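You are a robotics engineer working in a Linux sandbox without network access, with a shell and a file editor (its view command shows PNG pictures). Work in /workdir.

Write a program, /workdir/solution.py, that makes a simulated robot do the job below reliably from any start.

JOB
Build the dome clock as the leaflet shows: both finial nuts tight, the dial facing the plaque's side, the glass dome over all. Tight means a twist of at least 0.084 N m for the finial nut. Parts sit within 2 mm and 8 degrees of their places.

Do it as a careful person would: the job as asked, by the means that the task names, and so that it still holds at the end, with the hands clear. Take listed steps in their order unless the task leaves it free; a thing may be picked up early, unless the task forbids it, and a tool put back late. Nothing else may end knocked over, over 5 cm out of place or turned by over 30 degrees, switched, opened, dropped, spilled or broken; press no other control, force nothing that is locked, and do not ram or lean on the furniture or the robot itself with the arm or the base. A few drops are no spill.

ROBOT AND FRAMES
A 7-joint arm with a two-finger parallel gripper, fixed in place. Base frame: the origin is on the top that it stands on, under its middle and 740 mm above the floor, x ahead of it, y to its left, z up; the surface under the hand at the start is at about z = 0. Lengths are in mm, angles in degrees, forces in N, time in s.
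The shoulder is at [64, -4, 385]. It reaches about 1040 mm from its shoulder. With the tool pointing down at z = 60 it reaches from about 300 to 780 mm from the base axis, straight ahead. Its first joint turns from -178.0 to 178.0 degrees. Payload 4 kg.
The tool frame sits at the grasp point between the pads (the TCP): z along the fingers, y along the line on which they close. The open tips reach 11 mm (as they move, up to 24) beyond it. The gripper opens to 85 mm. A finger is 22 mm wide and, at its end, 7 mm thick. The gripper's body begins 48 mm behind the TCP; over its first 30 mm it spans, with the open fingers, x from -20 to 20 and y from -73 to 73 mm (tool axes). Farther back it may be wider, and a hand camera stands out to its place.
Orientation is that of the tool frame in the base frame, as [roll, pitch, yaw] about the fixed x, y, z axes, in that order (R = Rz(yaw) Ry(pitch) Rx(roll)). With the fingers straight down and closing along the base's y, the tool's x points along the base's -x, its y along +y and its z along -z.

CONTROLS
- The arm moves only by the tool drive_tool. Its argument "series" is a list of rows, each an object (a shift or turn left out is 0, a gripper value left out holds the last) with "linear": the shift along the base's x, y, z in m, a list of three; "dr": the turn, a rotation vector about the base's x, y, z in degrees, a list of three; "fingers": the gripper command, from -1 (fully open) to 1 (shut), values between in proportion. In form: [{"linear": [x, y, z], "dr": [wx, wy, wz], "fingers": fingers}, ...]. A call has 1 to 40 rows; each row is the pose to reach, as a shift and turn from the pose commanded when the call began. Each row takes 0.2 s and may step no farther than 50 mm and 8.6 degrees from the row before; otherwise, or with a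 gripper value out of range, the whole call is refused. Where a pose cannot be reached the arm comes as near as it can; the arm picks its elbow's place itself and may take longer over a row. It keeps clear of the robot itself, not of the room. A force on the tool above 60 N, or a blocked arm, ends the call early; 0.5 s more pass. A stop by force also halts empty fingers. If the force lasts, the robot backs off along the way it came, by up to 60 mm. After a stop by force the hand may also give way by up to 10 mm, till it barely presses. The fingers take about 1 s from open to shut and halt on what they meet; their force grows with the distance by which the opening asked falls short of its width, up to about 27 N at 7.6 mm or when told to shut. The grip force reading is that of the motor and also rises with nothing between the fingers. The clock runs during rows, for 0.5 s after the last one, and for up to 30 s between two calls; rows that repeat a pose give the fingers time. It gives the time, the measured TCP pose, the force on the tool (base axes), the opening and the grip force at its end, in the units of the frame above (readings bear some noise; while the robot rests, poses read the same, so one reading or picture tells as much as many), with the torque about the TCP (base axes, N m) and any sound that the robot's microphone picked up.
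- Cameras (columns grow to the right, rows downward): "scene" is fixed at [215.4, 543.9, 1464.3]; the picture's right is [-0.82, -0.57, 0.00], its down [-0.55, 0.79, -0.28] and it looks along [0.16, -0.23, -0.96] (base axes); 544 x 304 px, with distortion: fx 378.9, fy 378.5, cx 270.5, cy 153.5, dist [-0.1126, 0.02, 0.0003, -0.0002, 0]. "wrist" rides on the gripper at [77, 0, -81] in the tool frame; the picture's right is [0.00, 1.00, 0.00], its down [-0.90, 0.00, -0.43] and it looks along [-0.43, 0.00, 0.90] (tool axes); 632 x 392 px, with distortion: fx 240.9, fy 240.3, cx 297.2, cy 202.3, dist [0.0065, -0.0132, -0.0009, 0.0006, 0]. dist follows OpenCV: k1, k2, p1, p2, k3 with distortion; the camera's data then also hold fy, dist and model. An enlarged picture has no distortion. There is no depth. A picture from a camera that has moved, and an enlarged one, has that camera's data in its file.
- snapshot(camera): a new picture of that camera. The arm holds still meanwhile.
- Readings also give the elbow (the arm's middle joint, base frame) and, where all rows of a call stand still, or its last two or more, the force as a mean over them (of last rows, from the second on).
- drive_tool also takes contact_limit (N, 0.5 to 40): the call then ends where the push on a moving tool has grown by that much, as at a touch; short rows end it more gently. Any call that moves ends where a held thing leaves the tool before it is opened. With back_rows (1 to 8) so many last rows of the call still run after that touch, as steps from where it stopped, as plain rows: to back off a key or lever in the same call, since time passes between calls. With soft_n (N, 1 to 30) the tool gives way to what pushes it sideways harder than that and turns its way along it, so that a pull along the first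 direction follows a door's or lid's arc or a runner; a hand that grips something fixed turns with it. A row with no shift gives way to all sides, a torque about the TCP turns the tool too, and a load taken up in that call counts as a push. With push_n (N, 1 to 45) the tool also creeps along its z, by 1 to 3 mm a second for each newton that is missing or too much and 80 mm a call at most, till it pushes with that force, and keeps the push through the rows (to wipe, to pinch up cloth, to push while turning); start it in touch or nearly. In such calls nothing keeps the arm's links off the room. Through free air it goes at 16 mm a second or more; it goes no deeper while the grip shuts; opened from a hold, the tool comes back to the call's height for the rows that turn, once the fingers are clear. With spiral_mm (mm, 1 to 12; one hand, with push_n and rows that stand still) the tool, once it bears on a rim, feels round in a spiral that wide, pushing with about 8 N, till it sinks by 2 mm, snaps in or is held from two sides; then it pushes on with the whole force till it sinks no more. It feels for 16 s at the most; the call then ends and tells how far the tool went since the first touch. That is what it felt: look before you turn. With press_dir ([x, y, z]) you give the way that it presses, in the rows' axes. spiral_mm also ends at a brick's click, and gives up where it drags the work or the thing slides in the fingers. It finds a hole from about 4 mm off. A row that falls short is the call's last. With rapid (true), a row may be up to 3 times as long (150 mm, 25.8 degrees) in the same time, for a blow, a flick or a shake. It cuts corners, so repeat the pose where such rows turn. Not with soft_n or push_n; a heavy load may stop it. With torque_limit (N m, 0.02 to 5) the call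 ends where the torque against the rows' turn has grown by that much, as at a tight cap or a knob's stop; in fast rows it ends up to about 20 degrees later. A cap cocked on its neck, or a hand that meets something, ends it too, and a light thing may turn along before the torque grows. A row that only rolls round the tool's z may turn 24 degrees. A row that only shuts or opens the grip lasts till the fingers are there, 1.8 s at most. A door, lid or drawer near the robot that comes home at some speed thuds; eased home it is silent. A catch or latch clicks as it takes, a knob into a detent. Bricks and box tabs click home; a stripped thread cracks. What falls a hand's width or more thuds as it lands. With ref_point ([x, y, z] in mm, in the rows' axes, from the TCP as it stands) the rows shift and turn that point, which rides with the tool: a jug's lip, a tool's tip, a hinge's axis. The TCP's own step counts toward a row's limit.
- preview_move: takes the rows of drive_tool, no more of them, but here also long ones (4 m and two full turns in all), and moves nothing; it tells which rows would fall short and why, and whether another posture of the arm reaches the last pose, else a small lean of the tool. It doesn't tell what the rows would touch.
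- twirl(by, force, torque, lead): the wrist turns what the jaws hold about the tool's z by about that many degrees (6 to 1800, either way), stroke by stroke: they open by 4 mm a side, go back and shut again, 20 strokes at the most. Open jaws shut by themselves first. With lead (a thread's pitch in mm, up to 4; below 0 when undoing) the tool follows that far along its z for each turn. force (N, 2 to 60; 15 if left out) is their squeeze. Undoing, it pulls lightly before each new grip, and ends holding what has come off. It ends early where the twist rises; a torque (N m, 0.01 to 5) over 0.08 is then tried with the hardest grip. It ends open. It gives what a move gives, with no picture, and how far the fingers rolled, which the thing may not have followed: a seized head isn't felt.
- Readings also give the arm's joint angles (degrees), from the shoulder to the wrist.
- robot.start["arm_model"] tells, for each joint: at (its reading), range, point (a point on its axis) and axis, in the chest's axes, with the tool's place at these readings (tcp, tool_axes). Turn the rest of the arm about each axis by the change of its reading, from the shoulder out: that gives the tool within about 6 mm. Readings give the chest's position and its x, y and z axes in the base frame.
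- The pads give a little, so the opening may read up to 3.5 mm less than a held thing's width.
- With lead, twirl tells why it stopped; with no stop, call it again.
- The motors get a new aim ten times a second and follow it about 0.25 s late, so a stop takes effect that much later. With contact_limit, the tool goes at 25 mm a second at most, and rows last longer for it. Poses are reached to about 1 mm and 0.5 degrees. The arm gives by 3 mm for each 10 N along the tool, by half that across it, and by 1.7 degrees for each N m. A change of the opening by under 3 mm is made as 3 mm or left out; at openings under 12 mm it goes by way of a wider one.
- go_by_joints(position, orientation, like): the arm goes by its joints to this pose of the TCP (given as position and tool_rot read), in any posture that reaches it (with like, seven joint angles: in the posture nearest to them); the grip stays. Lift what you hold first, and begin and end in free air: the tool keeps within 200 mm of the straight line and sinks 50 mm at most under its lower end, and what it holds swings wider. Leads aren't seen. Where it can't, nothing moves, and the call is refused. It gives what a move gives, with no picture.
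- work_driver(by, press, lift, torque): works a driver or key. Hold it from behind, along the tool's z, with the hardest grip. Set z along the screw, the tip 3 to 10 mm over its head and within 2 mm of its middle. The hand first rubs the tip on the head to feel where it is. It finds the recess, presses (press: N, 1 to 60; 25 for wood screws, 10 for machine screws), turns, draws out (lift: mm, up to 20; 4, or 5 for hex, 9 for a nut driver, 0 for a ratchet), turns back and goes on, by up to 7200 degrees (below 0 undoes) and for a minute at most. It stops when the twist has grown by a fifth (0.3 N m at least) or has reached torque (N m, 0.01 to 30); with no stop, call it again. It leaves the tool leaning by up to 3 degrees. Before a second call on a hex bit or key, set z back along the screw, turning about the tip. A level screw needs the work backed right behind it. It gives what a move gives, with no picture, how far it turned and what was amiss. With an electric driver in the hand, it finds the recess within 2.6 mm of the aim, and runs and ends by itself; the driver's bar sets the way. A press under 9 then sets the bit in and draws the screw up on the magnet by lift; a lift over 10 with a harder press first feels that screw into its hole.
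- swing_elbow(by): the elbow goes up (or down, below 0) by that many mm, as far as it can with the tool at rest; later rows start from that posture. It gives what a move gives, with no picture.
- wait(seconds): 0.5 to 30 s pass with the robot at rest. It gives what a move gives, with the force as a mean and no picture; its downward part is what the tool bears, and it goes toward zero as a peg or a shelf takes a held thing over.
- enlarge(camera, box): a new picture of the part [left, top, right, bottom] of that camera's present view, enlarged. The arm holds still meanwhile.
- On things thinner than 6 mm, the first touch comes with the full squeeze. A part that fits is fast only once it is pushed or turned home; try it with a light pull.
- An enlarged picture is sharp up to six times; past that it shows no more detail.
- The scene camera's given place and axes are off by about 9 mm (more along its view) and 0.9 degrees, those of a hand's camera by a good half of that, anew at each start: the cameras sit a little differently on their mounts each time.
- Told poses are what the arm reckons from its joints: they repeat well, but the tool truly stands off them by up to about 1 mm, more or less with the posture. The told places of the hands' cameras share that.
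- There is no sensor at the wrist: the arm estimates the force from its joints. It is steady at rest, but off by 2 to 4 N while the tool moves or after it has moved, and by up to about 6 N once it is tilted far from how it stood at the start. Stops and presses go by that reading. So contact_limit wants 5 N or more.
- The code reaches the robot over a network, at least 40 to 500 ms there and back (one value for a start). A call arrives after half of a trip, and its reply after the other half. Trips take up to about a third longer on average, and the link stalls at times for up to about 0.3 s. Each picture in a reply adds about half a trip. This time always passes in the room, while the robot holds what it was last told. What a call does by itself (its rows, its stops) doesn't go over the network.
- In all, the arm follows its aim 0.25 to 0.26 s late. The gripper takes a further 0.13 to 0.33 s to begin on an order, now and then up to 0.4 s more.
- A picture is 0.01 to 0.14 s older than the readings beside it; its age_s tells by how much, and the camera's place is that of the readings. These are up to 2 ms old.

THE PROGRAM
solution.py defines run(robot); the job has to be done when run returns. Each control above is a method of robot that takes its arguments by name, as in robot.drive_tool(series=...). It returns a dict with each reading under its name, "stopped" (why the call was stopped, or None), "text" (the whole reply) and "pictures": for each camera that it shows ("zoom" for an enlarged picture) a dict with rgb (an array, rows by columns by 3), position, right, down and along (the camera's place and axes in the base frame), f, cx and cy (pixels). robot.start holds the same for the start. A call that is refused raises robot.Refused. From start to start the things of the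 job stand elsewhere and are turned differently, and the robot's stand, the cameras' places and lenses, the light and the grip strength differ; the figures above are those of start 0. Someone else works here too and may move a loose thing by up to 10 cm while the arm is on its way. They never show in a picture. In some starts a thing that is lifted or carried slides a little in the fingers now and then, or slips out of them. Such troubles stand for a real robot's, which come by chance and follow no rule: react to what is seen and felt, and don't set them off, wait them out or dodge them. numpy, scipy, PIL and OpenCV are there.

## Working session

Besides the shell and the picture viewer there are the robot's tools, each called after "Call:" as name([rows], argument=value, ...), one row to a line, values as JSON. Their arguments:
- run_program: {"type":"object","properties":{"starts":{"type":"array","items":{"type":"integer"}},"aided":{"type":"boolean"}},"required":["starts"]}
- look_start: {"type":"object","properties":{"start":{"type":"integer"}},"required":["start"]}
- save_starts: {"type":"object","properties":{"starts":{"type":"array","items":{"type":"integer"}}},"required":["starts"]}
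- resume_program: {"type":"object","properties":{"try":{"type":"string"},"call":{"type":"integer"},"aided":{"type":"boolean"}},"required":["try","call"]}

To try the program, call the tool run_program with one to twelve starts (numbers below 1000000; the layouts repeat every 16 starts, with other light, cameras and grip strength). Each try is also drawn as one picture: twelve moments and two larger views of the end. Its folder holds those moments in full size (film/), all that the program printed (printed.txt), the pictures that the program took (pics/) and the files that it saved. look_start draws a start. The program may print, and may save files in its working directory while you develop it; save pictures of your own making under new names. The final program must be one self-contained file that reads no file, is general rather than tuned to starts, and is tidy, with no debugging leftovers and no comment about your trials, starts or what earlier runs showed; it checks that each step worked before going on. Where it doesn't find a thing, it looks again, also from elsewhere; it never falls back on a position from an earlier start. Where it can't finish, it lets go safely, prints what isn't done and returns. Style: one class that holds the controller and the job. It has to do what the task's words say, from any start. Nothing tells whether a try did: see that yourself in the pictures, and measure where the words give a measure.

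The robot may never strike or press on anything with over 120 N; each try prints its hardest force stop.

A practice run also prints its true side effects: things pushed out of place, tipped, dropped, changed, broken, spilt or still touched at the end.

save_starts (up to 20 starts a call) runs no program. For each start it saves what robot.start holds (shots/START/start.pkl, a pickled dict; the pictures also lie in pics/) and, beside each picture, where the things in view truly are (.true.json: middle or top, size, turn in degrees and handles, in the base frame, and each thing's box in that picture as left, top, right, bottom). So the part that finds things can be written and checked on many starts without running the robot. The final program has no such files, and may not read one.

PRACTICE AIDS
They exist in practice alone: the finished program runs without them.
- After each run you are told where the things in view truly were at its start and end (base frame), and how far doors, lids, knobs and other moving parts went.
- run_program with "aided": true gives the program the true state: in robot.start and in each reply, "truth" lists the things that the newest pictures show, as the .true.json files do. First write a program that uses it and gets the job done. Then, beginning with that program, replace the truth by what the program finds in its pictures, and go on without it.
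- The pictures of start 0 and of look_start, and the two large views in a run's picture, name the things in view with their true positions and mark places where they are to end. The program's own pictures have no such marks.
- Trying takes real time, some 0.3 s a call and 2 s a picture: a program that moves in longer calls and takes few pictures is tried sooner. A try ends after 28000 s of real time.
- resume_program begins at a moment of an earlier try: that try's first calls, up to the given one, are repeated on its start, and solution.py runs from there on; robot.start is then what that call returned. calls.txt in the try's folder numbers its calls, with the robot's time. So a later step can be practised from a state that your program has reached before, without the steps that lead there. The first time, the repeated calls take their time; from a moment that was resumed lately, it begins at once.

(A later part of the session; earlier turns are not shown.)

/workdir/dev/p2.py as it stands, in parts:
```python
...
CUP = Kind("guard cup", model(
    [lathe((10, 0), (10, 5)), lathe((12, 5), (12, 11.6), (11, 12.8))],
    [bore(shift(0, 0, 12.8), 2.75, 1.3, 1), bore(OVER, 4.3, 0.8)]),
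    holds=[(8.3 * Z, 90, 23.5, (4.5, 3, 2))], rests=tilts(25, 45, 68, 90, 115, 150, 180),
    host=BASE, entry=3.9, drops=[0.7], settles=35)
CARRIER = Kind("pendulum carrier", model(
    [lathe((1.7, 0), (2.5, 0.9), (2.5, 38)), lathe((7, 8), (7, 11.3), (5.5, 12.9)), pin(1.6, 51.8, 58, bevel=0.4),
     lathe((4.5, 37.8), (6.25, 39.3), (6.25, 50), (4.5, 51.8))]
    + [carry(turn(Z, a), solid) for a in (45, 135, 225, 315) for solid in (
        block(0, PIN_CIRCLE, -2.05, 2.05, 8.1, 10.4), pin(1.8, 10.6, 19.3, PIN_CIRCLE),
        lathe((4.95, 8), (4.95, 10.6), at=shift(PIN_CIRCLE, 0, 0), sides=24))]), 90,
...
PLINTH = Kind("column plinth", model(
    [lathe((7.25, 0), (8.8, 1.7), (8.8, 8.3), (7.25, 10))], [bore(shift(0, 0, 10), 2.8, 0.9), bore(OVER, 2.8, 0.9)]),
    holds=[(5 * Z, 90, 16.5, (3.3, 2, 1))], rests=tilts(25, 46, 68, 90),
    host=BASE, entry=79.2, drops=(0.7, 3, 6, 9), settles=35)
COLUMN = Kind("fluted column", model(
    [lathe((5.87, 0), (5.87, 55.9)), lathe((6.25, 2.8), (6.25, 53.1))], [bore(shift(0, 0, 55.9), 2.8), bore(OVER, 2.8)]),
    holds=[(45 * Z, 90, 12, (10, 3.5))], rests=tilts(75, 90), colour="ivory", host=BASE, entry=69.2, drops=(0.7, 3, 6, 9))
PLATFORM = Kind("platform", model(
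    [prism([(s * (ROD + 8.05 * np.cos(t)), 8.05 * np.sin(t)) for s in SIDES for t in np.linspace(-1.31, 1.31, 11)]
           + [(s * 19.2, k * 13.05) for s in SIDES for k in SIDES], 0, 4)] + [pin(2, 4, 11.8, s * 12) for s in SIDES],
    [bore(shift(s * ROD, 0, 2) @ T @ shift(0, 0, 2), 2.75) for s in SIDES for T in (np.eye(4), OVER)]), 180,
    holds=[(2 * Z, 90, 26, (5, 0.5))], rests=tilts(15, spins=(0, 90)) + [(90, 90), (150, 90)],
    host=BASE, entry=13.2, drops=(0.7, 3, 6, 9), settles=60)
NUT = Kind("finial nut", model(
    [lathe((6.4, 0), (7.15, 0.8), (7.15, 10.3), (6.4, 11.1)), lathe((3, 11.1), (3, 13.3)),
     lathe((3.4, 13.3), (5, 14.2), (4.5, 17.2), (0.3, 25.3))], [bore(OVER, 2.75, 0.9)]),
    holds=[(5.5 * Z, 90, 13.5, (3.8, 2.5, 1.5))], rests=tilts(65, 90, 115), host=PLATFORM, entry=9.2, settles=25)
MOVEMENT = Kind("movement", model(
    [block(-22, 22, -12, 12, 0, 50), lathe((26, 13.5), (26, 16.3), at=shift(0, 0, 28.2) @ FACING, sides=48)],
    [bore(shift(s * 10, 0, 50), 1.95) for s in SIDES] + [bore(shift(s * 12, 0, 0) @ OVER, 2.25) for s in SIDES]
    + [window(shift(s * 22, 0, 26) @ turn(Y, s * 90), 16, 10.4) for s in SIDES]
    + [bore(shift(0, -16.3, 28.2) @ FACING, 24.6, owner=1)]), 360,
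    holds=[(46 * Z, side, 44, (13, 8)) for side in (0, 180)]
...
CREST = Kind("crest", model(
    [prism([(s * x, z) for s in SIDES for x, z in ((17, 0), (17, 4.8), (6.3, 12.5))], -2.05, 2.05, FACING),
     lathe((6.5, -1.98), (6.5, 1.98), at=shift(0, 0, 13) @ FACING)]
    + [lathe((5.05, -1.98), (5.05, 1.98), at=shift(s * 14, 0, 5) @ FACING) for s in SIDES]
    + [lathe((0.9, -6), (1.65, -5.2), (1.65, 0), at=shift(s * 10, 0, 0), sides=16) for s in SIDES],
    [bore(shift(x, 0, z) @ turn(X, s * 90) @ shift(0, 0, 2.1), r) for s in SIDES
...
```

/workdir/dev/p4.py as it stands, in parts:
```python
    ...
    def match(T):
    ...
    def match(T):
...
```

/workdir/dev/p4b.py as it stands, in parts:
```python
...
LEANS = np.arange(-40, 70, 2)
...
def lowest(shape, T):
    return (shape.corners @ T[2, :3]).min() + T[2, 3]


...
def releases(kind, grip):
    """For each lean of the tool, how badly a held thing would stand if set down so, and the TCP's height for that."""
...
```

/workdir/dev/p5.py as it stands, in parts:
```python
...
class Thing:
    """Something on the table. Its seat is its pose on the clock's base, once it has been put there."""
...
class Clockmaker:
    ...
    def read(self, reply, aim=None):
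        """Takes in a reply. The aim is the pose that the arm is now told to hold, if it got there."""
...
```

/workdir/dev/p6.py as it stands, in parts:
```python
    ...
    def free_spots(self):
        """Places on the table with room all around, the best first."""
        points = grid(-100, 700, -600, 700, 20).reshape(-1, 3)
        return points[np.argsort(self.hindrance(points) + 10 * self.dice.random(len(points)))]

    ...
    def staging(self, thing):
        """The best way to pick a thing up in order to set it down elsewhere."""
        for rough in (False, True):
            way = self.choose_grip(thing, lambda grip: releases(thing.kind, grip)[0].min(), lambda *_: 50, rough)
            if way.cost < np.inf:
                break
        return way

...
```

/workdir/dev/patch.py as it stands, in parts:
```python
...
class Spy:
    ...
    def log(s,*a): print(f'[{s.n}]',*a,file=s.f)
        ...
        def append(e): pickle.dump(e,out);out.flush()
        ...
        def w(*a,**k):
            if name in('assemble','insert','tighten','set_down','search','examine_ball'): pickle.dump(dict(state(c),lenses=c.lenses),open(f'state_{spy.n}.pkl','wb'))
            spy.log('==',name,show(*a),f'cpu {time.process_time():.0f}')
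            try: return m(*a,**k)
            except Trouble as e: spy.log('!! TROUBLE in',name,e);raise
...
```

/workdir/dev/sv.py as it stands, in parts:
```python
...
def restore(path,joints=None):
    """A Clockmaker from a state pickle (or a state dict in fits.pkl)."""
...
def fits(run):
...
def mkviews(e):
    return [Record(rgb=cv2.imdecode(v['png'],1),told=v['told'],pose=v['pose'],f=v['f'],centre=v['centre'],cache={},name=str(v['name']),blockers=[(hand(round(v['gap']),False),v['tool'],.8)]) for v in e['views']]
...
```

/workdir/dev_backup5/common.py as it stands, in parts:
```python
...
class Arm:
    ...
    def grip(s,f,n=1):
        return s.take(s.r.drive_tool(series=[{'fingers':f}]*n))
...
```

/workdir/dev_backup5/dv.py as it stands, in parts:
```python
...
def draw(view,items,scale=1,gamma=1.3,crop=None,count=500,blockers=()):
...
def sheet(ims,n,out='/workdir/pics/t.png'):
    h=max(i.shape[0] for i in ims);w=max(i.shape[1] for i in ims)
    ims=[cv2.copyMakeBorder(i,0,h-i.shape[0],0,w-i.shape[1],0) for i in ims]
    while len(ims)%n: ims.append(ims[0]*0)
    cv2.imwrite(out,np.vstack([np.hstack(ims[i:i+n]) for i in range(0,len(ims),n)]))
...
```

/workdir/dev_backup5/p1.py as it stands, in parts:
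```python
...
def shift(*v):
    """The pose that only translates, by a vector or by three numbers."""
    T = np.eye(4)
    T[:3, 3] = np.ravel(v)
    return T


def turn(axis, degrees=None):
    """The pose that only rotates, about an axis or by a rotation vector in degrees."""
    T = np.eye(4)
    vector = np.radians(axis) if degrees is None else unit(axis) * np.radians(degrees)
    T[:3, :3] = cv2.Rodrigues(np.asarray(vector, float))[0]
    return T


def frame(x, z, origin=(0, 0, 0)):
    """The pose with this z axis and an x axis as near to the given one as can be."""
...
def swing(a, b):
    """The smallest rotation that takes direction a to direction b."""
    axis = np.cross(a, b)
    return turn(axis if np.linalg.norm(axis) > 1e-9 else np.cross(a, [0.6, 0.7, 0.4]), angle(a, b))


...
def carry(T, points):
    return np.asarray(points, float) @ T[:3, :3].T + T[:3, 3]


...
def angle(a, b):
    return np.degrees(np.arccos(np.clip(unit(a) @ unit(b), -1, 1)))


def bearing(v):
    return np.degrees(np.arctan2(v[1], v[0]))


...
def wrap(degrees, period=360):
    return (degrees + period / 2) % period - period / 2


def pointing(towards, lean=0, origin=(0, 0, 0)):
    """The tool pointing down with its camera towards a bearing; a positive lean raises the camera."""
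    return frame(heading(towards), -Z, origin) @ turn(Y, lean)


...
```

```bash
cd /workdir && dev/lg 030_start145 2462 5000 '== pick|TROUBLE in assemble|DROP|recogn' 170 | tail -28 | cut -c1-140; dev/lg 030_start145 1664 1720 . 170 | grep -v go_by | head -50; dev/lg 030_start145 0 200 'recognise.*movement'
```

```text
[2733] recognise [2723 2727 2733] movement [159.62 379.18 13.66] tilt 89 share 0.51
[2733] == pick movement [163.91 405.93 11.19] tilt 89 c183 pitch95 hold[52.82 0. 10.13] gap53 lean-6/0 cpu 518
[2769] recognise [2760 2764 2769] movement [319 538.98 13.44] tilt 90 share 0.46
[2769] !! TROUBLE in assemble the movement could not be turned upright
[2769] == pick movement [332.55 562.56 11.11] tilt 90 c181 pitch90 hold[53. 0. 14.14] gap53 lean-0/0 cpu 522
[2805] recognise [2795 2799 2805] movement [159 378.42 13.86] tilt 89 share 0.50
[2805] == pick movement [164.63 405.08 11.42] tilt 89 c182 pitch90 hold[53. 0. 14.14] gap53 lean-1/0 cpu 526
[2841] recognise [2831 2835 2841] movement [159.18 378.32 13.84] tilt 89 share 0.50
[2841] == pick movement [164.54 404.87 11.31] tilt 89 c121 pitch-80 hold[-52 0. 22.13] gap53 lean-9/-0 cpu 530
[2878] recognise [2870 2874 2878] movement [165.71 381.19 27.69] tilt 0 share 0.42
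[2878] == pick movement [163.81 380.68 0.56] tilt 0 c9 pitch0 hold[-0. 0. 55.14] gap53 lean-0/0 cpu 534
[2896] DROPTEST drop movement [ 88.85 103 47.46]
[2924] recognise [2914 2918 2924] movement [215.65 359.26 26.76] tilt 0 share 0.45
[2924] DROPTEST truth movement [(array([85. 90. 27.]) 0)] found [(array([83. 92. 27.]) 0)]
[2924] !! TROUBLE in assemble test drop of the movement
[2924] == pick movement [213.61 358.48 -0.36] tilt 0 c13 pitch0 hold[-0. 0. 55.14] gap53 lean0/-0 cpu 540
[2957] == pick crest [277.33 70.99 20.16] tilt 0 c29 pitch20 hold[ 3.76 0. 29.72] gap13 lean-20/0 cpu 542
[2976] DROPTEST drop crest [-189.05 208.48 40.73]
[3002] recognise [2996 2999 3002] crest [255.51 88 11.78] tilt 90 share 0.45
[3002] DROPTEST truth crest [(array([-167. 202. 10.]) 90)] found [(array([-168. 203. 11.]) 90)]
[3002] !! TROUBLE in assemble test drop of the crest
[3002] == pick crest [260.19 83.73 11.76] tilt 90 c207 pitch-20 hold[19.59 -3.58 20 ] gap36 lean-20/-0 cpu 548
[3011] !! TROUBLE in assemble the crest is no longer where it was
[3037] recognise [3030 3034 3037] crest [269.47 116.31 11.84] tilt 89 share 0.43
[3037] == pick crest [274.96 112.38 11.77] tilt 89 c284 pitch-100 hold[-11.92 0. 21.57] gap47 lean11/0 cpu 552
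[3074] recognise [3066 3070 3074] crest [533.72 345.91 22.45] tilt 90 share 0.45
[3074] == pick crest [538 341.47 22.43] tilt 90 c59 pitch25 hold[ 2.11 0. 23.97] gap47 lean65/0 cpu 563
[3106] == pick glass dome [459.19 199.85 1 ] tilt 0 c8 pitch0 hold[ -0. 0. 186.78] gap30 lean0/-0 cpu 565
[1664] NEWPOS finial nut [359. 307. 102.] tilt 0 nearest old 78 tool [359. 307. 142.]
[1664] fit refit finial nut [1664] d [-0.09 0.01 -0.33] w [-0.01 0.23 -0. ] share 0.46 len 45
[1664] SEATED finial nut True [-0.04 0.02 -0.33] [-0.01 0.23 -0. ]
[1664] == assemble movement cpu 391
[1664] == pick movement [408.94 67.73 19.88] tilt 68 c88 pitch-60 hold[-25.98 2.15 31.88] gap37 lean-8/-0 cpu 392
[1665] . drive 3 [358 306 156] [-179 -0 119] F [-0 1 1] g 21 q [25 41 -30 108 30 39 46]
[1666] . drive 1 [358 306 156] [-179 -0 119] F [-0 1 1] g 37 q [25 41 -30 108 30 39 46]
[1667] . drive 5 [358 306 206] [-179 -0 119] F [-0 1 0] g 37 q [22 36 -34 106 26 47 50]
[1670] . drive 7 [431 47 72] [-179 8 -46] F [-1 1 1] g 37 q [2 46 0 116 -16 25 -33]
[1671] fit refit movement [1671] d [ 0 -0.41 -0.94] w [ 0.16 -2.77 0.89] share 0.16 len 61
[1671] !! TROUBLE in pick the movement is no longer where it was
[1671] !! TROUBLE in assemble the movement is no longer where it was
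[1671] == recover cpu 393
[1672] . drive 6 [431 47 163] [-179 8 -46] F [-0 1 0] g 37 q [5 34 4 114 -14 39 -36]
[1672] == assemble movement cpu 393
[1672] == search cpu 393
[1673] . drive 1 [431 47 162] [-179 8 -46] F [-0 1 0] g 84 q [5 34 4 114 -14 39 -36]
[1675] . drive 3 [530 23 270] [180 -10 -15] F [-0 1 1] g 84 q [6 24 1 104 4 43 -23]
[1679] . drive 3 [481 143 270] [-179 -9 59] F [0 0 0] g 84 q [13 23 -1 106 -10 44 53]
[1683] . drive 3 [352 126 269] [179 -9 135] F [0 0 0] g 84 q [13 16 -2 118 -10 52 126]
[1689] . drive 3 [428 -55 270] [179 -9 -89] F [-0 2 0] g 84 q [0 18 1 113 12 49 -97]
[1692] . drive 3 [423 -2 118] [179 -0 -90] F [0 0 1] g 84 q [0 37 1 122 -2 21 -88]
[1694] . drive 5 [423 -2 168] [179 -0 -90] F [-1 0 -1] g 84 q [1 30 2 121 -2 30 -88]
[1697] . drive 4 [455 75 118] [179 0 44] F [-0 1 0] g 84 q [10 39 -1 115 1 26 33]
[1699] . drive 4 [456 76 143] [179 0 44] F [-1 0 0] g 84 q [10 36 -1 114 1 30 33]
[1702] . drive 3 [383 65 118] [179 0 149] F [-0 1 0] g 84 q [10 35 -2 129 3 16 136]
[1703] recognise [1693 1698 1703] movement [429.71 49.67 23.73] tilt 90 share 0.43
[1703] == pick movement [408.72 66.97 23 ] tilt 90 c164 pitch0 hold[-19.69 -23.09 16.24] gap62 lean0/0 cpu 404
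[1704] . drive 1 [383 65 118] [179 0 149] F [-0 1 0] g 62 q [10 35 -2 129 3 16 136]
[1707] . drive 3 [437 57 64] [-179 0 30] F [0 1 0] g 62 q [8 46 0 119 -1 15 23]
[1708] . drive 3 [437 57 79] [-179 0 30] F [-0 1 -0] g 62 q [8 44 0 119 -1 17 23]
[1709] . drive 4 [459 17 80] [-179 0 29] F [-2 1 1] g 61 q [2 44 0 116 1 20 27]
[1711] . drive 4 [437 56 80] [-179 0 29] F [-1 1 0] g 62 q [8 44 0 119 -1 17 22]
[1712] . drive 3 [437 56 65] [-179 0 29] F [-1 0 0] g 62 q [8 46 0 119 -1 15 22]
[1713] fit refit movement [1710 1713] d [ 0.39 -0.82 -0.33] w [ 0.44 -0.71 0.05] share 0.48 len 243
[1714] . drive 5 L7} [437 56 54] [180 -0 29] F [-0 0 1] g 62 q [8 47 0 120 -1 12 22]
[1715] . drive 8 L7} [437 56 40] [180 -0 29] F [-1 1 1] g 62 q [8 49 0 120 -1 10 22]
[1716] . drive 1 [437 56 40] [180 -0 29] F [-0 1 1] g 51 q [8 49 0 120 -1 10 22]
[1717] . drive 8 [437 56 62] [180 -1 29] F [-0 0 -0] g 51 q [8 46 0 120 0 13 22]
[1718] fit settle movement [1718] d [-0.07 -0.14 -0.22] w [-0.02 -0.19 0.05] share 0.32 len 163
[1718] == set_down cpu 405
[1719] . drive 12 [437 56 287] [180 -0 29] F [-0 0 -2] g 51 q [7 18 -1 110 0 52 22]
[1720] NEWPOS dome clock movement [360. 542. 173.] tilt 82 nearest old 515 tool [438. 56. 287.]
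[90] recognise [80 85 90] movement [427.83 50.95 29.95] tilt 68 share 0.41
```

```bash
cd /workdir && cat > dev/t61.py <<'E'
exec(open('/workdir/dev/sv.py').read())
L=fits('030_start145');ims=[]
for e in L:
    if e['n'] in (90,1671,1703,1774) :
        print(e['n'],e['who'],[(t['centre'],t['tilt'],t['yaw']) for t in e['truth'] if 'movement' in t['name']],e['pose'].round(2))
        V=mkviews(e);ims+=[draw(v,[(MOVEMENT.shape,e['pose'])],crop=(420,330)) for v in V]
sheet(ims,4)
E
python3 dev/t61.py
```

```text
90 recognise [([430.0, 52.0, 30.0], 68, 134.0)] [[ -0.26  -0.72   0.64 408.94]
 [  0.27  -0.69  -0.67  67.73]
 [  0.93  -0.     0.37  19.88]
 [  0.     0.     0.     1.  ]]
1671 refit [([431.0, 50.0, 24.0], 90, -134.0)] [[ -0.31  -0.71   0.63 409.74]
 [  0.26  -0.7   -0.66  67.32]
 [  0.92  -0.04   0.4   18.94]
 [  0.     0.     0.     1.  ]]
1703 recognise [([431.0, 50.0, 24.0], 90, -134.0)] [[ -0.1   -0.69   0.72 408.72]
 [ -0.11  -0.71  -0.69  66.97]
 [  0.99  -0.15  -0.    23.5 ]
 [  0.     0.     0.     1.  ]]
1774 recognise [([363.0, 543.0, 15.0], 90, -90.0)] [[ -0.01  -0.     1.   335.13]
 [ -1.    -0.01  -0.01 541.62]
 [  0.01  -1.    -0.    11.21]
 [  0.     0.     0.     1.  ]]
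```

View /workdir/pics/t.png

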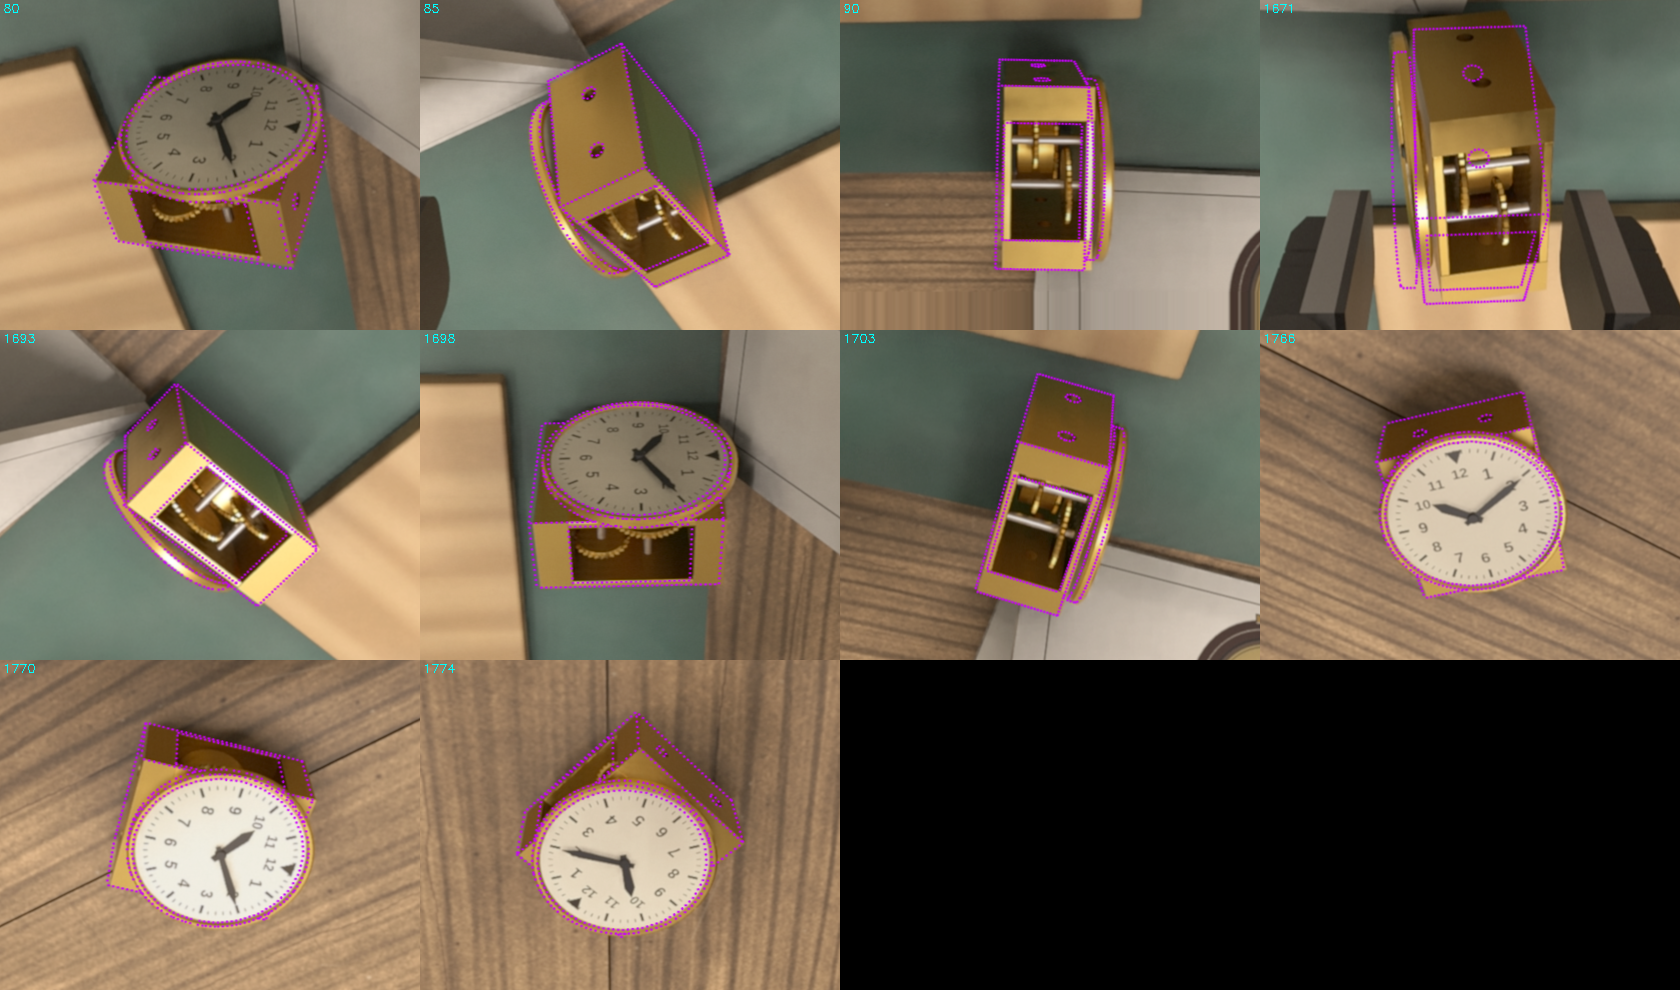

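```bash
cd /workdir && cat > dev/t62.py <<'E'
exec(open('/workdir/dev/sv.py').read())
# stable rests from the convex hull, then what staging would do with each
def stable(kind):
    H=ConvexHull(kind.shape.corners);V=[ConvexHull(h.corners) for h in kind.shape.hulls]
    com=sum(v.volume*h.corners.mean(0) for v,h in zip(V,kind.shape.hulls))/sum(v.volume for v in V)
    from scipy.optimize import minimize
    out=[];rng=np.random.default_rng(0);C=kind.shape.corners[H.vertices]
    N=np.unique(H.equations.round(4),axis=0);hh=-(N[:,:3]@com+N[:,3])
    for n,h in sorted(zip(map(tuple,N[:,:3]),hh),key=lambda a:a[1]):
        n=np.array(n);P=C[C@n>(C@n).max()-.05]
        foot=com+n*h;F=frame([.3,.5,.8],n);Q=(P-foot)@F[:3,:2]
        if len(Q)<3: continue
        try: e=ConvexHull(Q).equations
        except Exception: continue
        if e[:,2].max()<-.15:
            up=-n;tilt=angle(up,Z);spin=wrap(bearing(up),kind.period) if kind.period and 1<tilt<179 else 0
            if all(abs(tilt-t)>4 or abs(abs(spin)-abs(s))>10 for t,s,_,_ in out): out.append((tilt,spin,up,-e[:,2].max()))
    return out
if __name__=='__main__':
  c=restore('/workdir/runs/030_start145/state_1664.pkl');rng=np.random.default_rng(1)
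  for kind in [KN[k] for k in sys.argv[1:]] or (CUP,CARRIER,PLINTH,COLUMN,PLATFORM,NUT,MOVEMENT,CREST):
    for tilt,spin,up,m in stable(kind):
        res=[]
        for i in range(5):
            T=turn(rng.normal(0,.7,3))@turn(Z,rng.uniform(0,360))@swing(up,Z)
            T=shift(c.free_spots()[0]-carry(T,kind.shape.middle)*[1,1,0]-Z*(lowest(kind.shape,T)+rng.normal(.3,.4)))@T
            t=Thing(kind,T);c.things.append(t);w=c.staging(t);c.things.pop()
            if w.cost==np.inf: res.append('inf');continue
            co,_=releases(kind,w.grip);j=co.argmin();after=angle((pointing(0,LEANS[j])@w.grip.hold)[:3,2],Z)
            res.append(f'c{w.cost:.0f}>{after:.0f}')
        print(kind.name,f'tilt {tilt:.0f} spin {spin:.0f} margin {m:.1f}',*res,flush=True)
E
OMP_NUM_THREADS=1 timeout 560 python3 dev/t62.py
```

```text
guard cup tilt 180 spin 0 margin 11.0 c291>122 c291>122 c244>104 c243>104 c209>104
guard cup tilt 0 spin 0 margin 10.0 c54>0 c56>0 c54>0 c54>0 c54>0
guard cup tilt 90 spin 0 margin 1.0 c82>10 c79>7 c78>6 c78>7 c81>9
guard cup tilt 68 spin 0 margin 1.0 c71>4 c70>4 c68>0 c79>6 c74>5
pendulum carrier tilt 110 spin 0 margin 8.4 c177>81 c113>20 c91>2 c101>7 c94>1
pendulum carrier tilt 119 spin -45 margin 0.2 c138>22 c99>7 c108>20 c109>15 c102>15
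pendulum carrier tilt 23 spin 0 margin 4.7 c58>0 c57>0 c59>0 c58>0 c58>0
pendulum carrier tilt 18 spin -45 margin 0.6 c59>1 c56>0 c58>0 c57>0 c55>0
pendulum carrier tilt 0 spin 0 margin 1.7 c54>0 c54>0 c54>0 c53>0 c54>0
pendulum carrier tilt 180 spin 0 margin 1.2 c173>80 c174>93 c174>81 c174>93 c175>91
column plinth tilt 180 spin 0 margin 7.2 c221>102 c221>102 c204>102 c220>102 c199>95
column plinth tilt 0 spin 0 margin 7.2 c56>0 c55>0 c55>0 c54>0 c54>0
column plinth tilt 90 spin 0 margin 0.8 c92>14 c93>14 c92>14 c82>11 c86>9
fluted column tilt 90 spin 0 margin 0.5 c98>0 c107>1 c187>80 c108>2 c187>81
fluted column tilt 0 spin 0 margin 5.9 c55>0 c54>0 c54>0 c54>0 c54>0
fluted column tilt 180 spin 0 margin 5.9 c201>81 c200>81 c201>80 c197>81 c197>81
platform tilt 0 spin 0 margin 13.1 c163>0 c164>0 c165>0 c166>0 c163>0
platform tilt 147 spin -90 margin 4.4 inf c227>85 inf c233>108 c232>102
platform tilt 180 spin 0 margin 1.1 c184>92 c188>97 c187>81 c187>82 c178>80
platform tilt 90 spin -90 margin 1.8 c86>2 c108>26 c97>22 c104>23 c106>25
finial nut tilt 90 spin 0 margin 0.6 c106>17 c101>12 c101>12 c113>17 c102>17
finial nut tilt 111 spin 0 margin 0.5 c124>24 c136>24 c167>81 c128>24 c128>24
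finial nut tilt 0 spin 0 margin 6.4 c54>0 c57>0 c54>0 c54>0 c61>0
finial nut tilt 180 spin 0 margin 0.3 c180>81 c177>94 c179>81 c181>81 c180>81
movement tilt 90 spin -90 margin 22.0 c183>81 c184>81 c113>12 c182>80 c183>81
movement tilt 90 spin -9 margin 9.8 c107>4 c107>4 c107>6 c107>4 c91>2
movement tilt 90 spin -171 margin 9.8 c124>3 c103>2 c90>3 c97>4 c87>1
movement tilt 0 spin 0 margin 10.5 c55>0 c55>0 c56>0 c55>0 c54>0
movement tilt 171 spin -90 margin 9.3 c177>82 c176>82 c179>83 c174>83 c177>83
movement tilt 27 spin 90 margin 2.0 c59>0 c57>0 c59>0 c61>1 c59>0
crest tilt 90 spin -90 margin 5.8 inf c256>90 c256>90 c257>90 inf
crest tilt 145 spin 0 margin 2.0 c265>90 c265>90 c264>90 c265>90 c265>90
crest tilt 0 spin 0 margin 0.9 c263>89 c260>90 c262>90 c259>90 c261>90
crest tilt 45 spin 0 margin 0.6 c253>90 c253>90 c255>90 c253>90 c253>90
```

```bash
cd /workdir && dev/lg 030_start155 0 5000 '==|TROUBLE in assemble|DROP|recogn|NEWPOS.*crest' 170 | awk '/assemble crest/{f=1} f' | head -24; n=$(dev/lg 030_start155 0 5000 'in the way' | head -1 | sed 's/\[\([0-9]*\)\].*/\1/'); dev/lg 030_start155 $((n-16)) $((n+10)) . 170; tail -18 runs/030_start155/log.txt | grep crest
```

```text
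[1594] == assemble crest cpu 393
[1594] == pick crest [332.82 14.37 20.15] tilt 0 c19 pitch0 hold[-0. 0. 30.38] gap13 lean-0/0 cpu 393
[1612] DROPTEST drop crest [115.88 -40.28 69 ]
[1613] NEWPOS dial crest [381. 40. 21.] tilt 144 nearest old 54 tool [417. 66. 98.]
[1614] == search cpu 394
[1639] recognise [1631 1635 1639] crest [381.46 40.21 21.69] tilt 144 share 0.51
[1639] DROPTEST truth crest [(array([154. -57. 20.]) 144)] found [(array([154. -57. 20.]) 144)]
[1639] !! TROUBLE in assemble test drop of the crest
[1639] == recover cpu 399
[1639] == assemble crest cpu 399
[1639] == pick crest [378.07 38 27.14] tilt 144 c266 pitch-140 hold[-7.07 0. 10.95] gap13 lean-4/1 cpu 401
[1655] == set_down cpu 402
[1662] NEWPOS dial crest [287. 347. 12.] tilt 145 nearest old 321 tool [330. 363. 33.]
[1678] recognise [1670 1674 1678] None
[1678] == search cpu 404
[1701] recognise [1693 1697 1701] crest [287.83 347.58 12 ] tilt 145 share 0.49
[1701] == pick crest [284.13 346.36 18.32] tilt 145 c261 pitch-130 hold[-8.43 0. 12.31] gap13 lean-15/1 cpu 409
[1715] == set_down cpu 409
[1720] !! TROUBLE in assemble something is in the way of the crest
[1720] == recover cpu 410
[1721] == set_down cpu 410
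[1725] == recover cpu 411
[1726] == set_down cpu 411
[1730] == recover cpu 411
[1704] . drive 3 [295 349 53] [179 14 19] F [0 0 -1] g 12 q [51 54 0 98 -10 41 -23]
[1705] . drive 3 [294 350 67] [179 14 19] F [-2 0 -1] g 12 q [51 52 0 98 -10 43 -24]
[1706] . drive 4 [309 307 68] [179 14 19] F [-1 1 -0] g 12 q [46 51 0 103 -9 40 -19]
[1708] . drive 4 [294 350 67] [179 14 19] F [-1 2 -1] g 12 q [51 53 0 98 -10 43 -24]
[1709] . drive 3 [294 350 53] [179 14 19] F [-2 1 -0] g 12 q [51 54 0 98 -10 41 -23]
[1710] fit refit crest [1707 1710] d [ 0.49 -0.32 -0.32] w [0.33 1.99 0.61] share 0.45 len 94
[1711] . drive 5 L7} [295 349 42] [-179 16 20] F [-0 0 -1] g 12 q [49 56 -2 96 -10 43 -21]
[1712] . drive 8 L7} [295 349 27] [-179 16 20] F [-0 0 -0] g 12 q [49 58 -2 96 -10 41 -21]
[1713] . drive 1 [295 349 27] [-179 16 20] F [-0 0 -0] g 4 q [49 58 -2 96 -10 41 -21]
[1714] . drive 8 [295 349 49] [-179 16 20] F [-1 1 -1] g 4 q [49 56 -2 96 -10 43 -21]
[1715] fit settle crest [1715] d [-0.02 -0.01 -0.14] w [-0. -1 -0. ] share 0.32 len 11
[1715] == set_down cpu 409
[1716] . go_by 0 [311 341 41] [152 -2 -26] F [-1 3 -1] g 4 q [57 64 -1 80 7 63 -89]
[1717] . go_by 0 [358 348 66] [-179 -44 -80] F [-1 1 -0] g 4 q [66 72 3 64 22 82 -155]
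[1718] . drive 4 [358 348 40] [-179 -43 -80] F [-2 1 -1] g 4 q [66 75 2 63 22 81 -156]
[1719] . drive 10 L7} [358 348 33] [-179 -44 -80] F [-1 2 0] g 4 q [66 75 2 63 22 81 -156] STOP row 7: touch
[1720] . drive 6 L7} [358 348 33] [-179 -43 -80] F [-0 2 0] g 4 q [66 75 2 63 22 81 -156] STOP row 4: touch
[1720] !! TROUBLE in set_down something is in the way of the crest
[1720] !! TROUBLE in assemble something is in the way of the crest
[1720] == recover cpu 410
[1721] . drive 3 [358 347 48] [-179 -43 -80] F [-3 2 -2] g 4 q [66 74 2 64 22 81 -156]
[1721] == set_down cpu 410
[1722] . go_by 0 [341 368 41] [-179 -44 -100] F [-1 1 -0] g 4 q [66 80 15 48 0 94 -158]
[1723] . drive 3 [341 368 41] [-179 -44 -100] F [-2 2 -1] g 4 q [66 80 15 48 0 94 -158]
[1724] . drive 10 L7} [341 368 34] [-179 -44 -100] F [-2 0 -0] g 4 q [66 81 15 48 0 93 -158] STOP row 7: touch
[1725] . drive 6 L7} [341 368 34] [-179 -44 -100] F [-3 1 0] g 4 q [66 81 16 48 0 93 -158] STOP row 3: touch
[1725] !! TROUBLE in set_down something is in the way of the crest
[1725] !! TROUBLE in recover something is in the way of the crest
[1725] == recover cpu 411
[1726] . drive 3 [341 368 49] [-179 -44 -100] F [-1 0 -1] g 4 q [67 80 16 49 0 94 -158]
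[1726] == set_down cpu 411
[1727] . go_by 0 [317 388 41] [180 -44 -79] F [-2 0 -1] g 4 q [70 77 1 56 20 87 -158]
[1728] . drive 3 [318 388 41] [180 -44 -80] F [-1 0 -1] g 4 q [70 77 1 56 20 87 -158]
[1729] . drive 10 L7} [318 388 33] [180 -44 -80] F [-2 1 -0] g 4 q [70 78 1 56 20 86 -158] STOP row 7: touch
[1730] . drive 6 L7} [318 388 33] [180 -44 -80] F [-1 2 -0] g 4 q [70 78 1 56 20 86 -158] STOP row 4: touch
[1730] !! TROUBLE in set_down something is in the way of the crest
[1730] !! TROUBLE in recover something is in the way of the crest
[1730] == recover cpu 411
[1857] !! TROUBLE in set_down something is in the way of the crest
[1857] !! TROUBLE in recover something is in the way of the crest
[1857] END dial crest [319.0, 360.0, 19.0] 137.0 85
```

```bash
cd /workdir && dev/lg 030_start158 0 5000 '== pick|TROUBLE in assemble|DROP|recogn|NEWPOS.*crest' 170 | awk '/pick crest/{f=1} f' | head -24; n=$(dev/lg 030_start158 0 5000 'missed the crest' | head -1 | sed 's/\[\([0-9]*\)\].*/\1/'); dev/lg 030_start158 $((n-12)) $((n+1)) . 170; python3 dev/t50.py
```

```text
[1650] == pick crest [404.22 -56.05 20.13] tilt 0 c13 pitch0 hold[-0. 0. 30.38] gap13 lean-0/-0 cpu 339
[1667] DROPTEST drop crest [104.23 55.48 80.84]
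[1668] NEWPOS dial crest [534. 16. 2.] tilt 90 nearest old 150 tool [487. 10. 112.]
[1698] recognise [1688 1692 1698] crest [534.79 15.75 2.88] tilt 89 share 0.52
[1698] DROPTEST truth crest [(array([57. 64. 1.]) 90)] found [(array([57. 64. 2.]) 89)]
[1698] !! TROUBLE in assemble test drop of the crest
[1698] == pick crest [537.39 9.51 2.79] tilt 89 c209 pitch60 hold[-17.19 -0.43 11.84] gap37 lean60/0 cpu 346
[1712] !! TROUBLE in assemble the fingers missed the crest
[1742] recognise [1731 1735 1742] crest [537.91 13.75 2.87] tilt 89 share 0.52
[1742] == pick crest [541.32 7.92 2.77] tilt 89 c210 pitch60 hold[-16.92 0.95 12.23] gap37 lean60/-0 cpu 353
[1756] NEWPOS dial crest [523. 19. 2.] tilt 90 nearest old 11 tool [541. 4. 24.]
[1756] !! TROUBLE in assemble the fingers missed the crest
[1786] recognise [1775 1779 1786] crest [523. 18.51 3.08] tilt 90 share 0.52
[1786] == pick crest [527.73 13.68 3.07] tilt 90 c222 pitch60 hold[-18.46 3.51 10.22] gap19 lean60/-0 cpu 360
[1801] !! TROUBLE in assemble the fingers missed the crest
[1834] recognise [1825 1831 1834] crest [531 11.27 3.02] tilt 89 share 0.52
[1834] == pick crest [536 6.51 2.96] tilt 89 c225 pitch60 hold[-18.36 3.72 10.26] gap19 lean60/0 cpu 366
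[1851] !! TROUBLE in assemble the fingers missed the crest
[1887] recognise [1877 1881 1887] crest [534.38 7.47 3.06] tilt 89 share 0.52
[1887] == pick crest [539.46 3.01 2.96] tilt 89 c229 pitch60 hold[-18.25 4.66 10.61] gap19 lean60/-0 cpu 372
[1900] NEWPOS dial crest [536. 5. 2.] tilt 90 nearest old 11 tool [536. 5. 24.]
[1901] !! TROUBLE in assemble the fingers missed the crest
[1938] recognise [1928 1932 1938] crest [530.86 9.75 2.89] tilt 89 share 0.52
[1938] == pick crest [536.38 5.85 2.83] tilt 89 c221 pitch60 hold[-10.93 9 23.14] gap28 lean60/0 cpu 379
[1700] . go_by 0 [422 46 100] [-161 -19 94] F [1 -3 1] g 37 q [-7 50 -2 102 -17 51 117]
[1701] . go_by 0 [537 8 148] [-179 -60 79] F [-1 -0 0] g 37 q [-30 61 2 94 -60 72 156]
[1702] . drive 7 [537 8 48] [-179 -60 79] F [-0 -1 0] g 37 q [-30 74 1 88 -62 68 162]
[1703] . drive 3 [537 8 63] [-179 -60 79] F [-0 -1 -1] g 37 q [-30 72 1 89 -62 69 161]
[1704] . drive 4 [493 16 63] [-179 -59 79] F [1 -1 0] g 37 q [-32 70 1 98 -63 66 169]
[1706] . drive 4 [537 7 63] [-179 -60 79] F [-1 -1 -0] g 37 q [-30 72 1 90 -61 68 161]
[1707] . drive 3 [537 7 48] [-179 -60 79] F [-0 -2 2] g 37 q [-30 74 1 88 -62 68 162]
[1708] fit refit crest [1705 1708] d [ 0.58 -0.36 -1.24] w [ 7.16 1.84 -0.17] share 0.46 len 80
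[1709] . drive 5 L7} [538 4 38] [-172 -66 73] F [-0 -1 1] g 37 q [-33 80 0 81 -60 75 159]
[1710] . drive 7 L7} [538 5 23] [-172 -66 73] F [-0 -1 2] g 37 q [-32 82 0 80 -61 75 160]
[1711] . drive 1 [539 5 24] [-172 -66 73] F [0 -1 3] g 0 q [-32 82 0 80 -61 75 160]
[1712] . drive 1 [539 5 22] [-172 -66 73] F [-1 -0 2] g 36 q [-32 82 0 80 -61 75 160]
[1712] !! TROUBLE in pick the fingers missed the crest
[1712] !! TROUBLE in assemble the fingers missed the crest
[1712] == recover cpu 347
[1713] . drive 4 [538 4 53] [-172 -66 73] F [-1 -0 -1] g 36 q [-32 78 0 83 -60 76 159]
[1713] == assemble crest cpu 347
[1713] == search cpu 347
024_start73 273 ball set_down 1 go_by from r 102 z 49 to r 225 z 43
024_start73 362 ball insert 1 drive from r 248 z 48 to r 247 z 150
026_start100 349 ball insert 2 go_by from r 535 z 76 to r 363 z 96
026_start100 1259 nut set_down 4 go_by from r 278 z 45 to r 298 z 69
026_start100 1411 crest insert 1 drive from r 224 z 72 to r 224 z 160
026_start100 1452 dome set_down 1 go_by from r 388 z 208 to r 394 z 210
026_start100 1626 crest set_down 4 drive from r 487 z 33 to r 487 z 28
026_start101 1093 nut set_down 4 go_by from r 143 z 120 to r 192 z 119
026_start110 314 carrier insert 1 drive from r 131 z 79 to r 131 z 151
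026_start110 561 ball insert 1 go_by from r 356 z 48 to r 241 z 80
026_start110 841 ball set_down 7 drive from r 334 z 75 to r 334 z 38
026_start110 919 ball set_down 2 go_by from r 316 z 51 to r 258 z 42
026_start97 1069 plinth pick 13 drive from r 146 z 26 to r 146 z 49
026_start97 1307 nut insert 1 drive from r 213 z 48 to r 213 z 151
026_start98 1286 nut set_down 1 go_by from r 124 z 117 to r 140 z 87
027_start112 714 ball insert 1 go_by from r 387 z 49 to r 192 z 100
027_start115 883 ball set_down 2 go_by from r 196 z 47 to r 201 z 50
027_start115 1199 plinth insert 1 go_by from r 344 z 48 to r 45 z 156
027_start118 731 ball pick 14 drive from r 355 z 29 to r 354 z 48
027_start118 973 column insert 1 go_by from r 176 z 90 to r 28 z 175
027_start119 1030 nut set_down 3 go_by from r 170 z 49 to r 149 z 68
027_start127 222 cup pick 13 drive from r 207 z 28 to r 207 z 50
027_start127 1100 nut pick 13 drive from r 305 z 31 to r 305 z 50
```

```bash
cd /workdir && cat > dev/t63.py <<'E'
import re,glob,os,sys,numpy as np,collections
D=collections.defaultdict(list)
for d in sorted(sum([glob.glob(f'/workdir/runs/{r}*') for r in sys.argv[1:]],[])):
    cur=None;kind=''
    for l in open(d+'/log.txt'):
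        m=re.match(r'\[(\d+)\] == (\w+) ?(.*?)( \[| cpu)',l)
        if m:
            if cur: D[cur['k']].append(cur);cur=None
            if m[2]=='pick': kind=m[3].split()[-1]
            if m[2] in('set_down','insert'): cur=dict(k=(kind,m[2]),p=[last],det=0,run=d[-6:],n=m[1],open=False)
        m=re.match(r'\[(\d+)\]\s+\. (\w+) (\d+) (\{.*?\})? ?(\[.*?\])',l)
        if m:
            last=np.array(eval(m[5]))
            if cur and 'contact_limit' in l: cur['open']=True
            if cur and not cur['open']: cur['p'].append(last)
        if cur and 'DETOUR' in l and not cur['open']: cur['det']+=1
for k,v in sorted(D.items()):
    z=np.array([max(p[2] for p in c['p']) for c in v]);L=np.array([np.linalg.norm(np.diff(c['p'],axis=0),axis=1).sum() for c in v])
    print(k,len(v),'z',np.percentile(z,[25,50,75,90,100]).round(),'len',np.percentile(L,[25,50,75,90,100]).round(),'detours',sum(c['det']>0 for c in v))
E
python3 dev/t63.py 027 030
```

```text
('ball', 'insert') 68 z [155. 156. 157. 157. 223.] len [351. 408. 505. 636. 909.] detours 0
('ball', 'set_down') 113 z [ 68.  75. 137. 174. 605.] len [ 160.  319.  521.  827. 1807.] detours 6
('carrier', 'insert') 17 z [176. 176. 176. 180. 201.] len [253. 354. 415. 440. 486.] detours 0
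('carrier', 'set_down') 4 z [116. 133. 155. 188. 210.] len [318. 396. 460. 516. 553.] detours 0
('column', 'insert') 29 z [192. 193. 194. 194. 196.] len [266. 300. 327. 347. 395.] detours 0
('crest', 'insert') 11 z [210. 210. 211. 226. 236.] len [302. 323. 339. 361. 430.] detours 0
('crest', 'set_down') 24 z [ 49.  49. 151. 274. 572.] len [  32.   73.  229.  634. 1423.] detours 3
('cup', 'insert') 16 z [142. 142. 143. 148. 151.] len [266. 336. 394. 467. 567.] detours 0
('cup', 'set_down') 5 z [103. 127. 212. 258. 289.] len [ 348.  381.  926. 1112. 1237.] detours 0
('dome', 'insert') 11 z [380. 380. 381. 381. 381.] len [464. 476. 482. 492. 506.] detours 0
('dome', 'set_down') 2 z [264. 270. 276. 280. 283.] len [475. 506. 537. 555. 567.] detours 0
('movement', 'insert') 14 z [186. 187. 187. 188. 188.] len [304. 379. 413. 444. 645.] detours 0
('movement', 'set_down') 39 z [ 51.  52.  75. 209. 620.] len [  15.   63.  313.  397. 1585.] detours 3
('nut', 'insert') 27 z [159. 159. 160. 160. 161.] len [325. 362. 388. 484. 630.] detours 0
('nut', 'set_down') 33 z [ 99. 146. 186. 280. 499.] len [ 368.  537.  794. 1132. 1855.] detours 4
('platform', 'insert') 13 z [154. 155. 158. 206. 354.] len [258. 292. 324. 513. 687.] detours 2
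('platform', 'set_down') 2 z [ 99. 141. 182. 208. 224.] len [ 398.  617.  835.  966. 1054.] detours 1
('plinth', 'insert') 32 z [159. 160. 160. 161. 259.] len [212. 288. 340. 405. 590.] detours 0
('plinth', 'set_down') 2 z [139. 141. 143. 145. 146.] len [344. 425. 506. 555. 587.] detours 0
```

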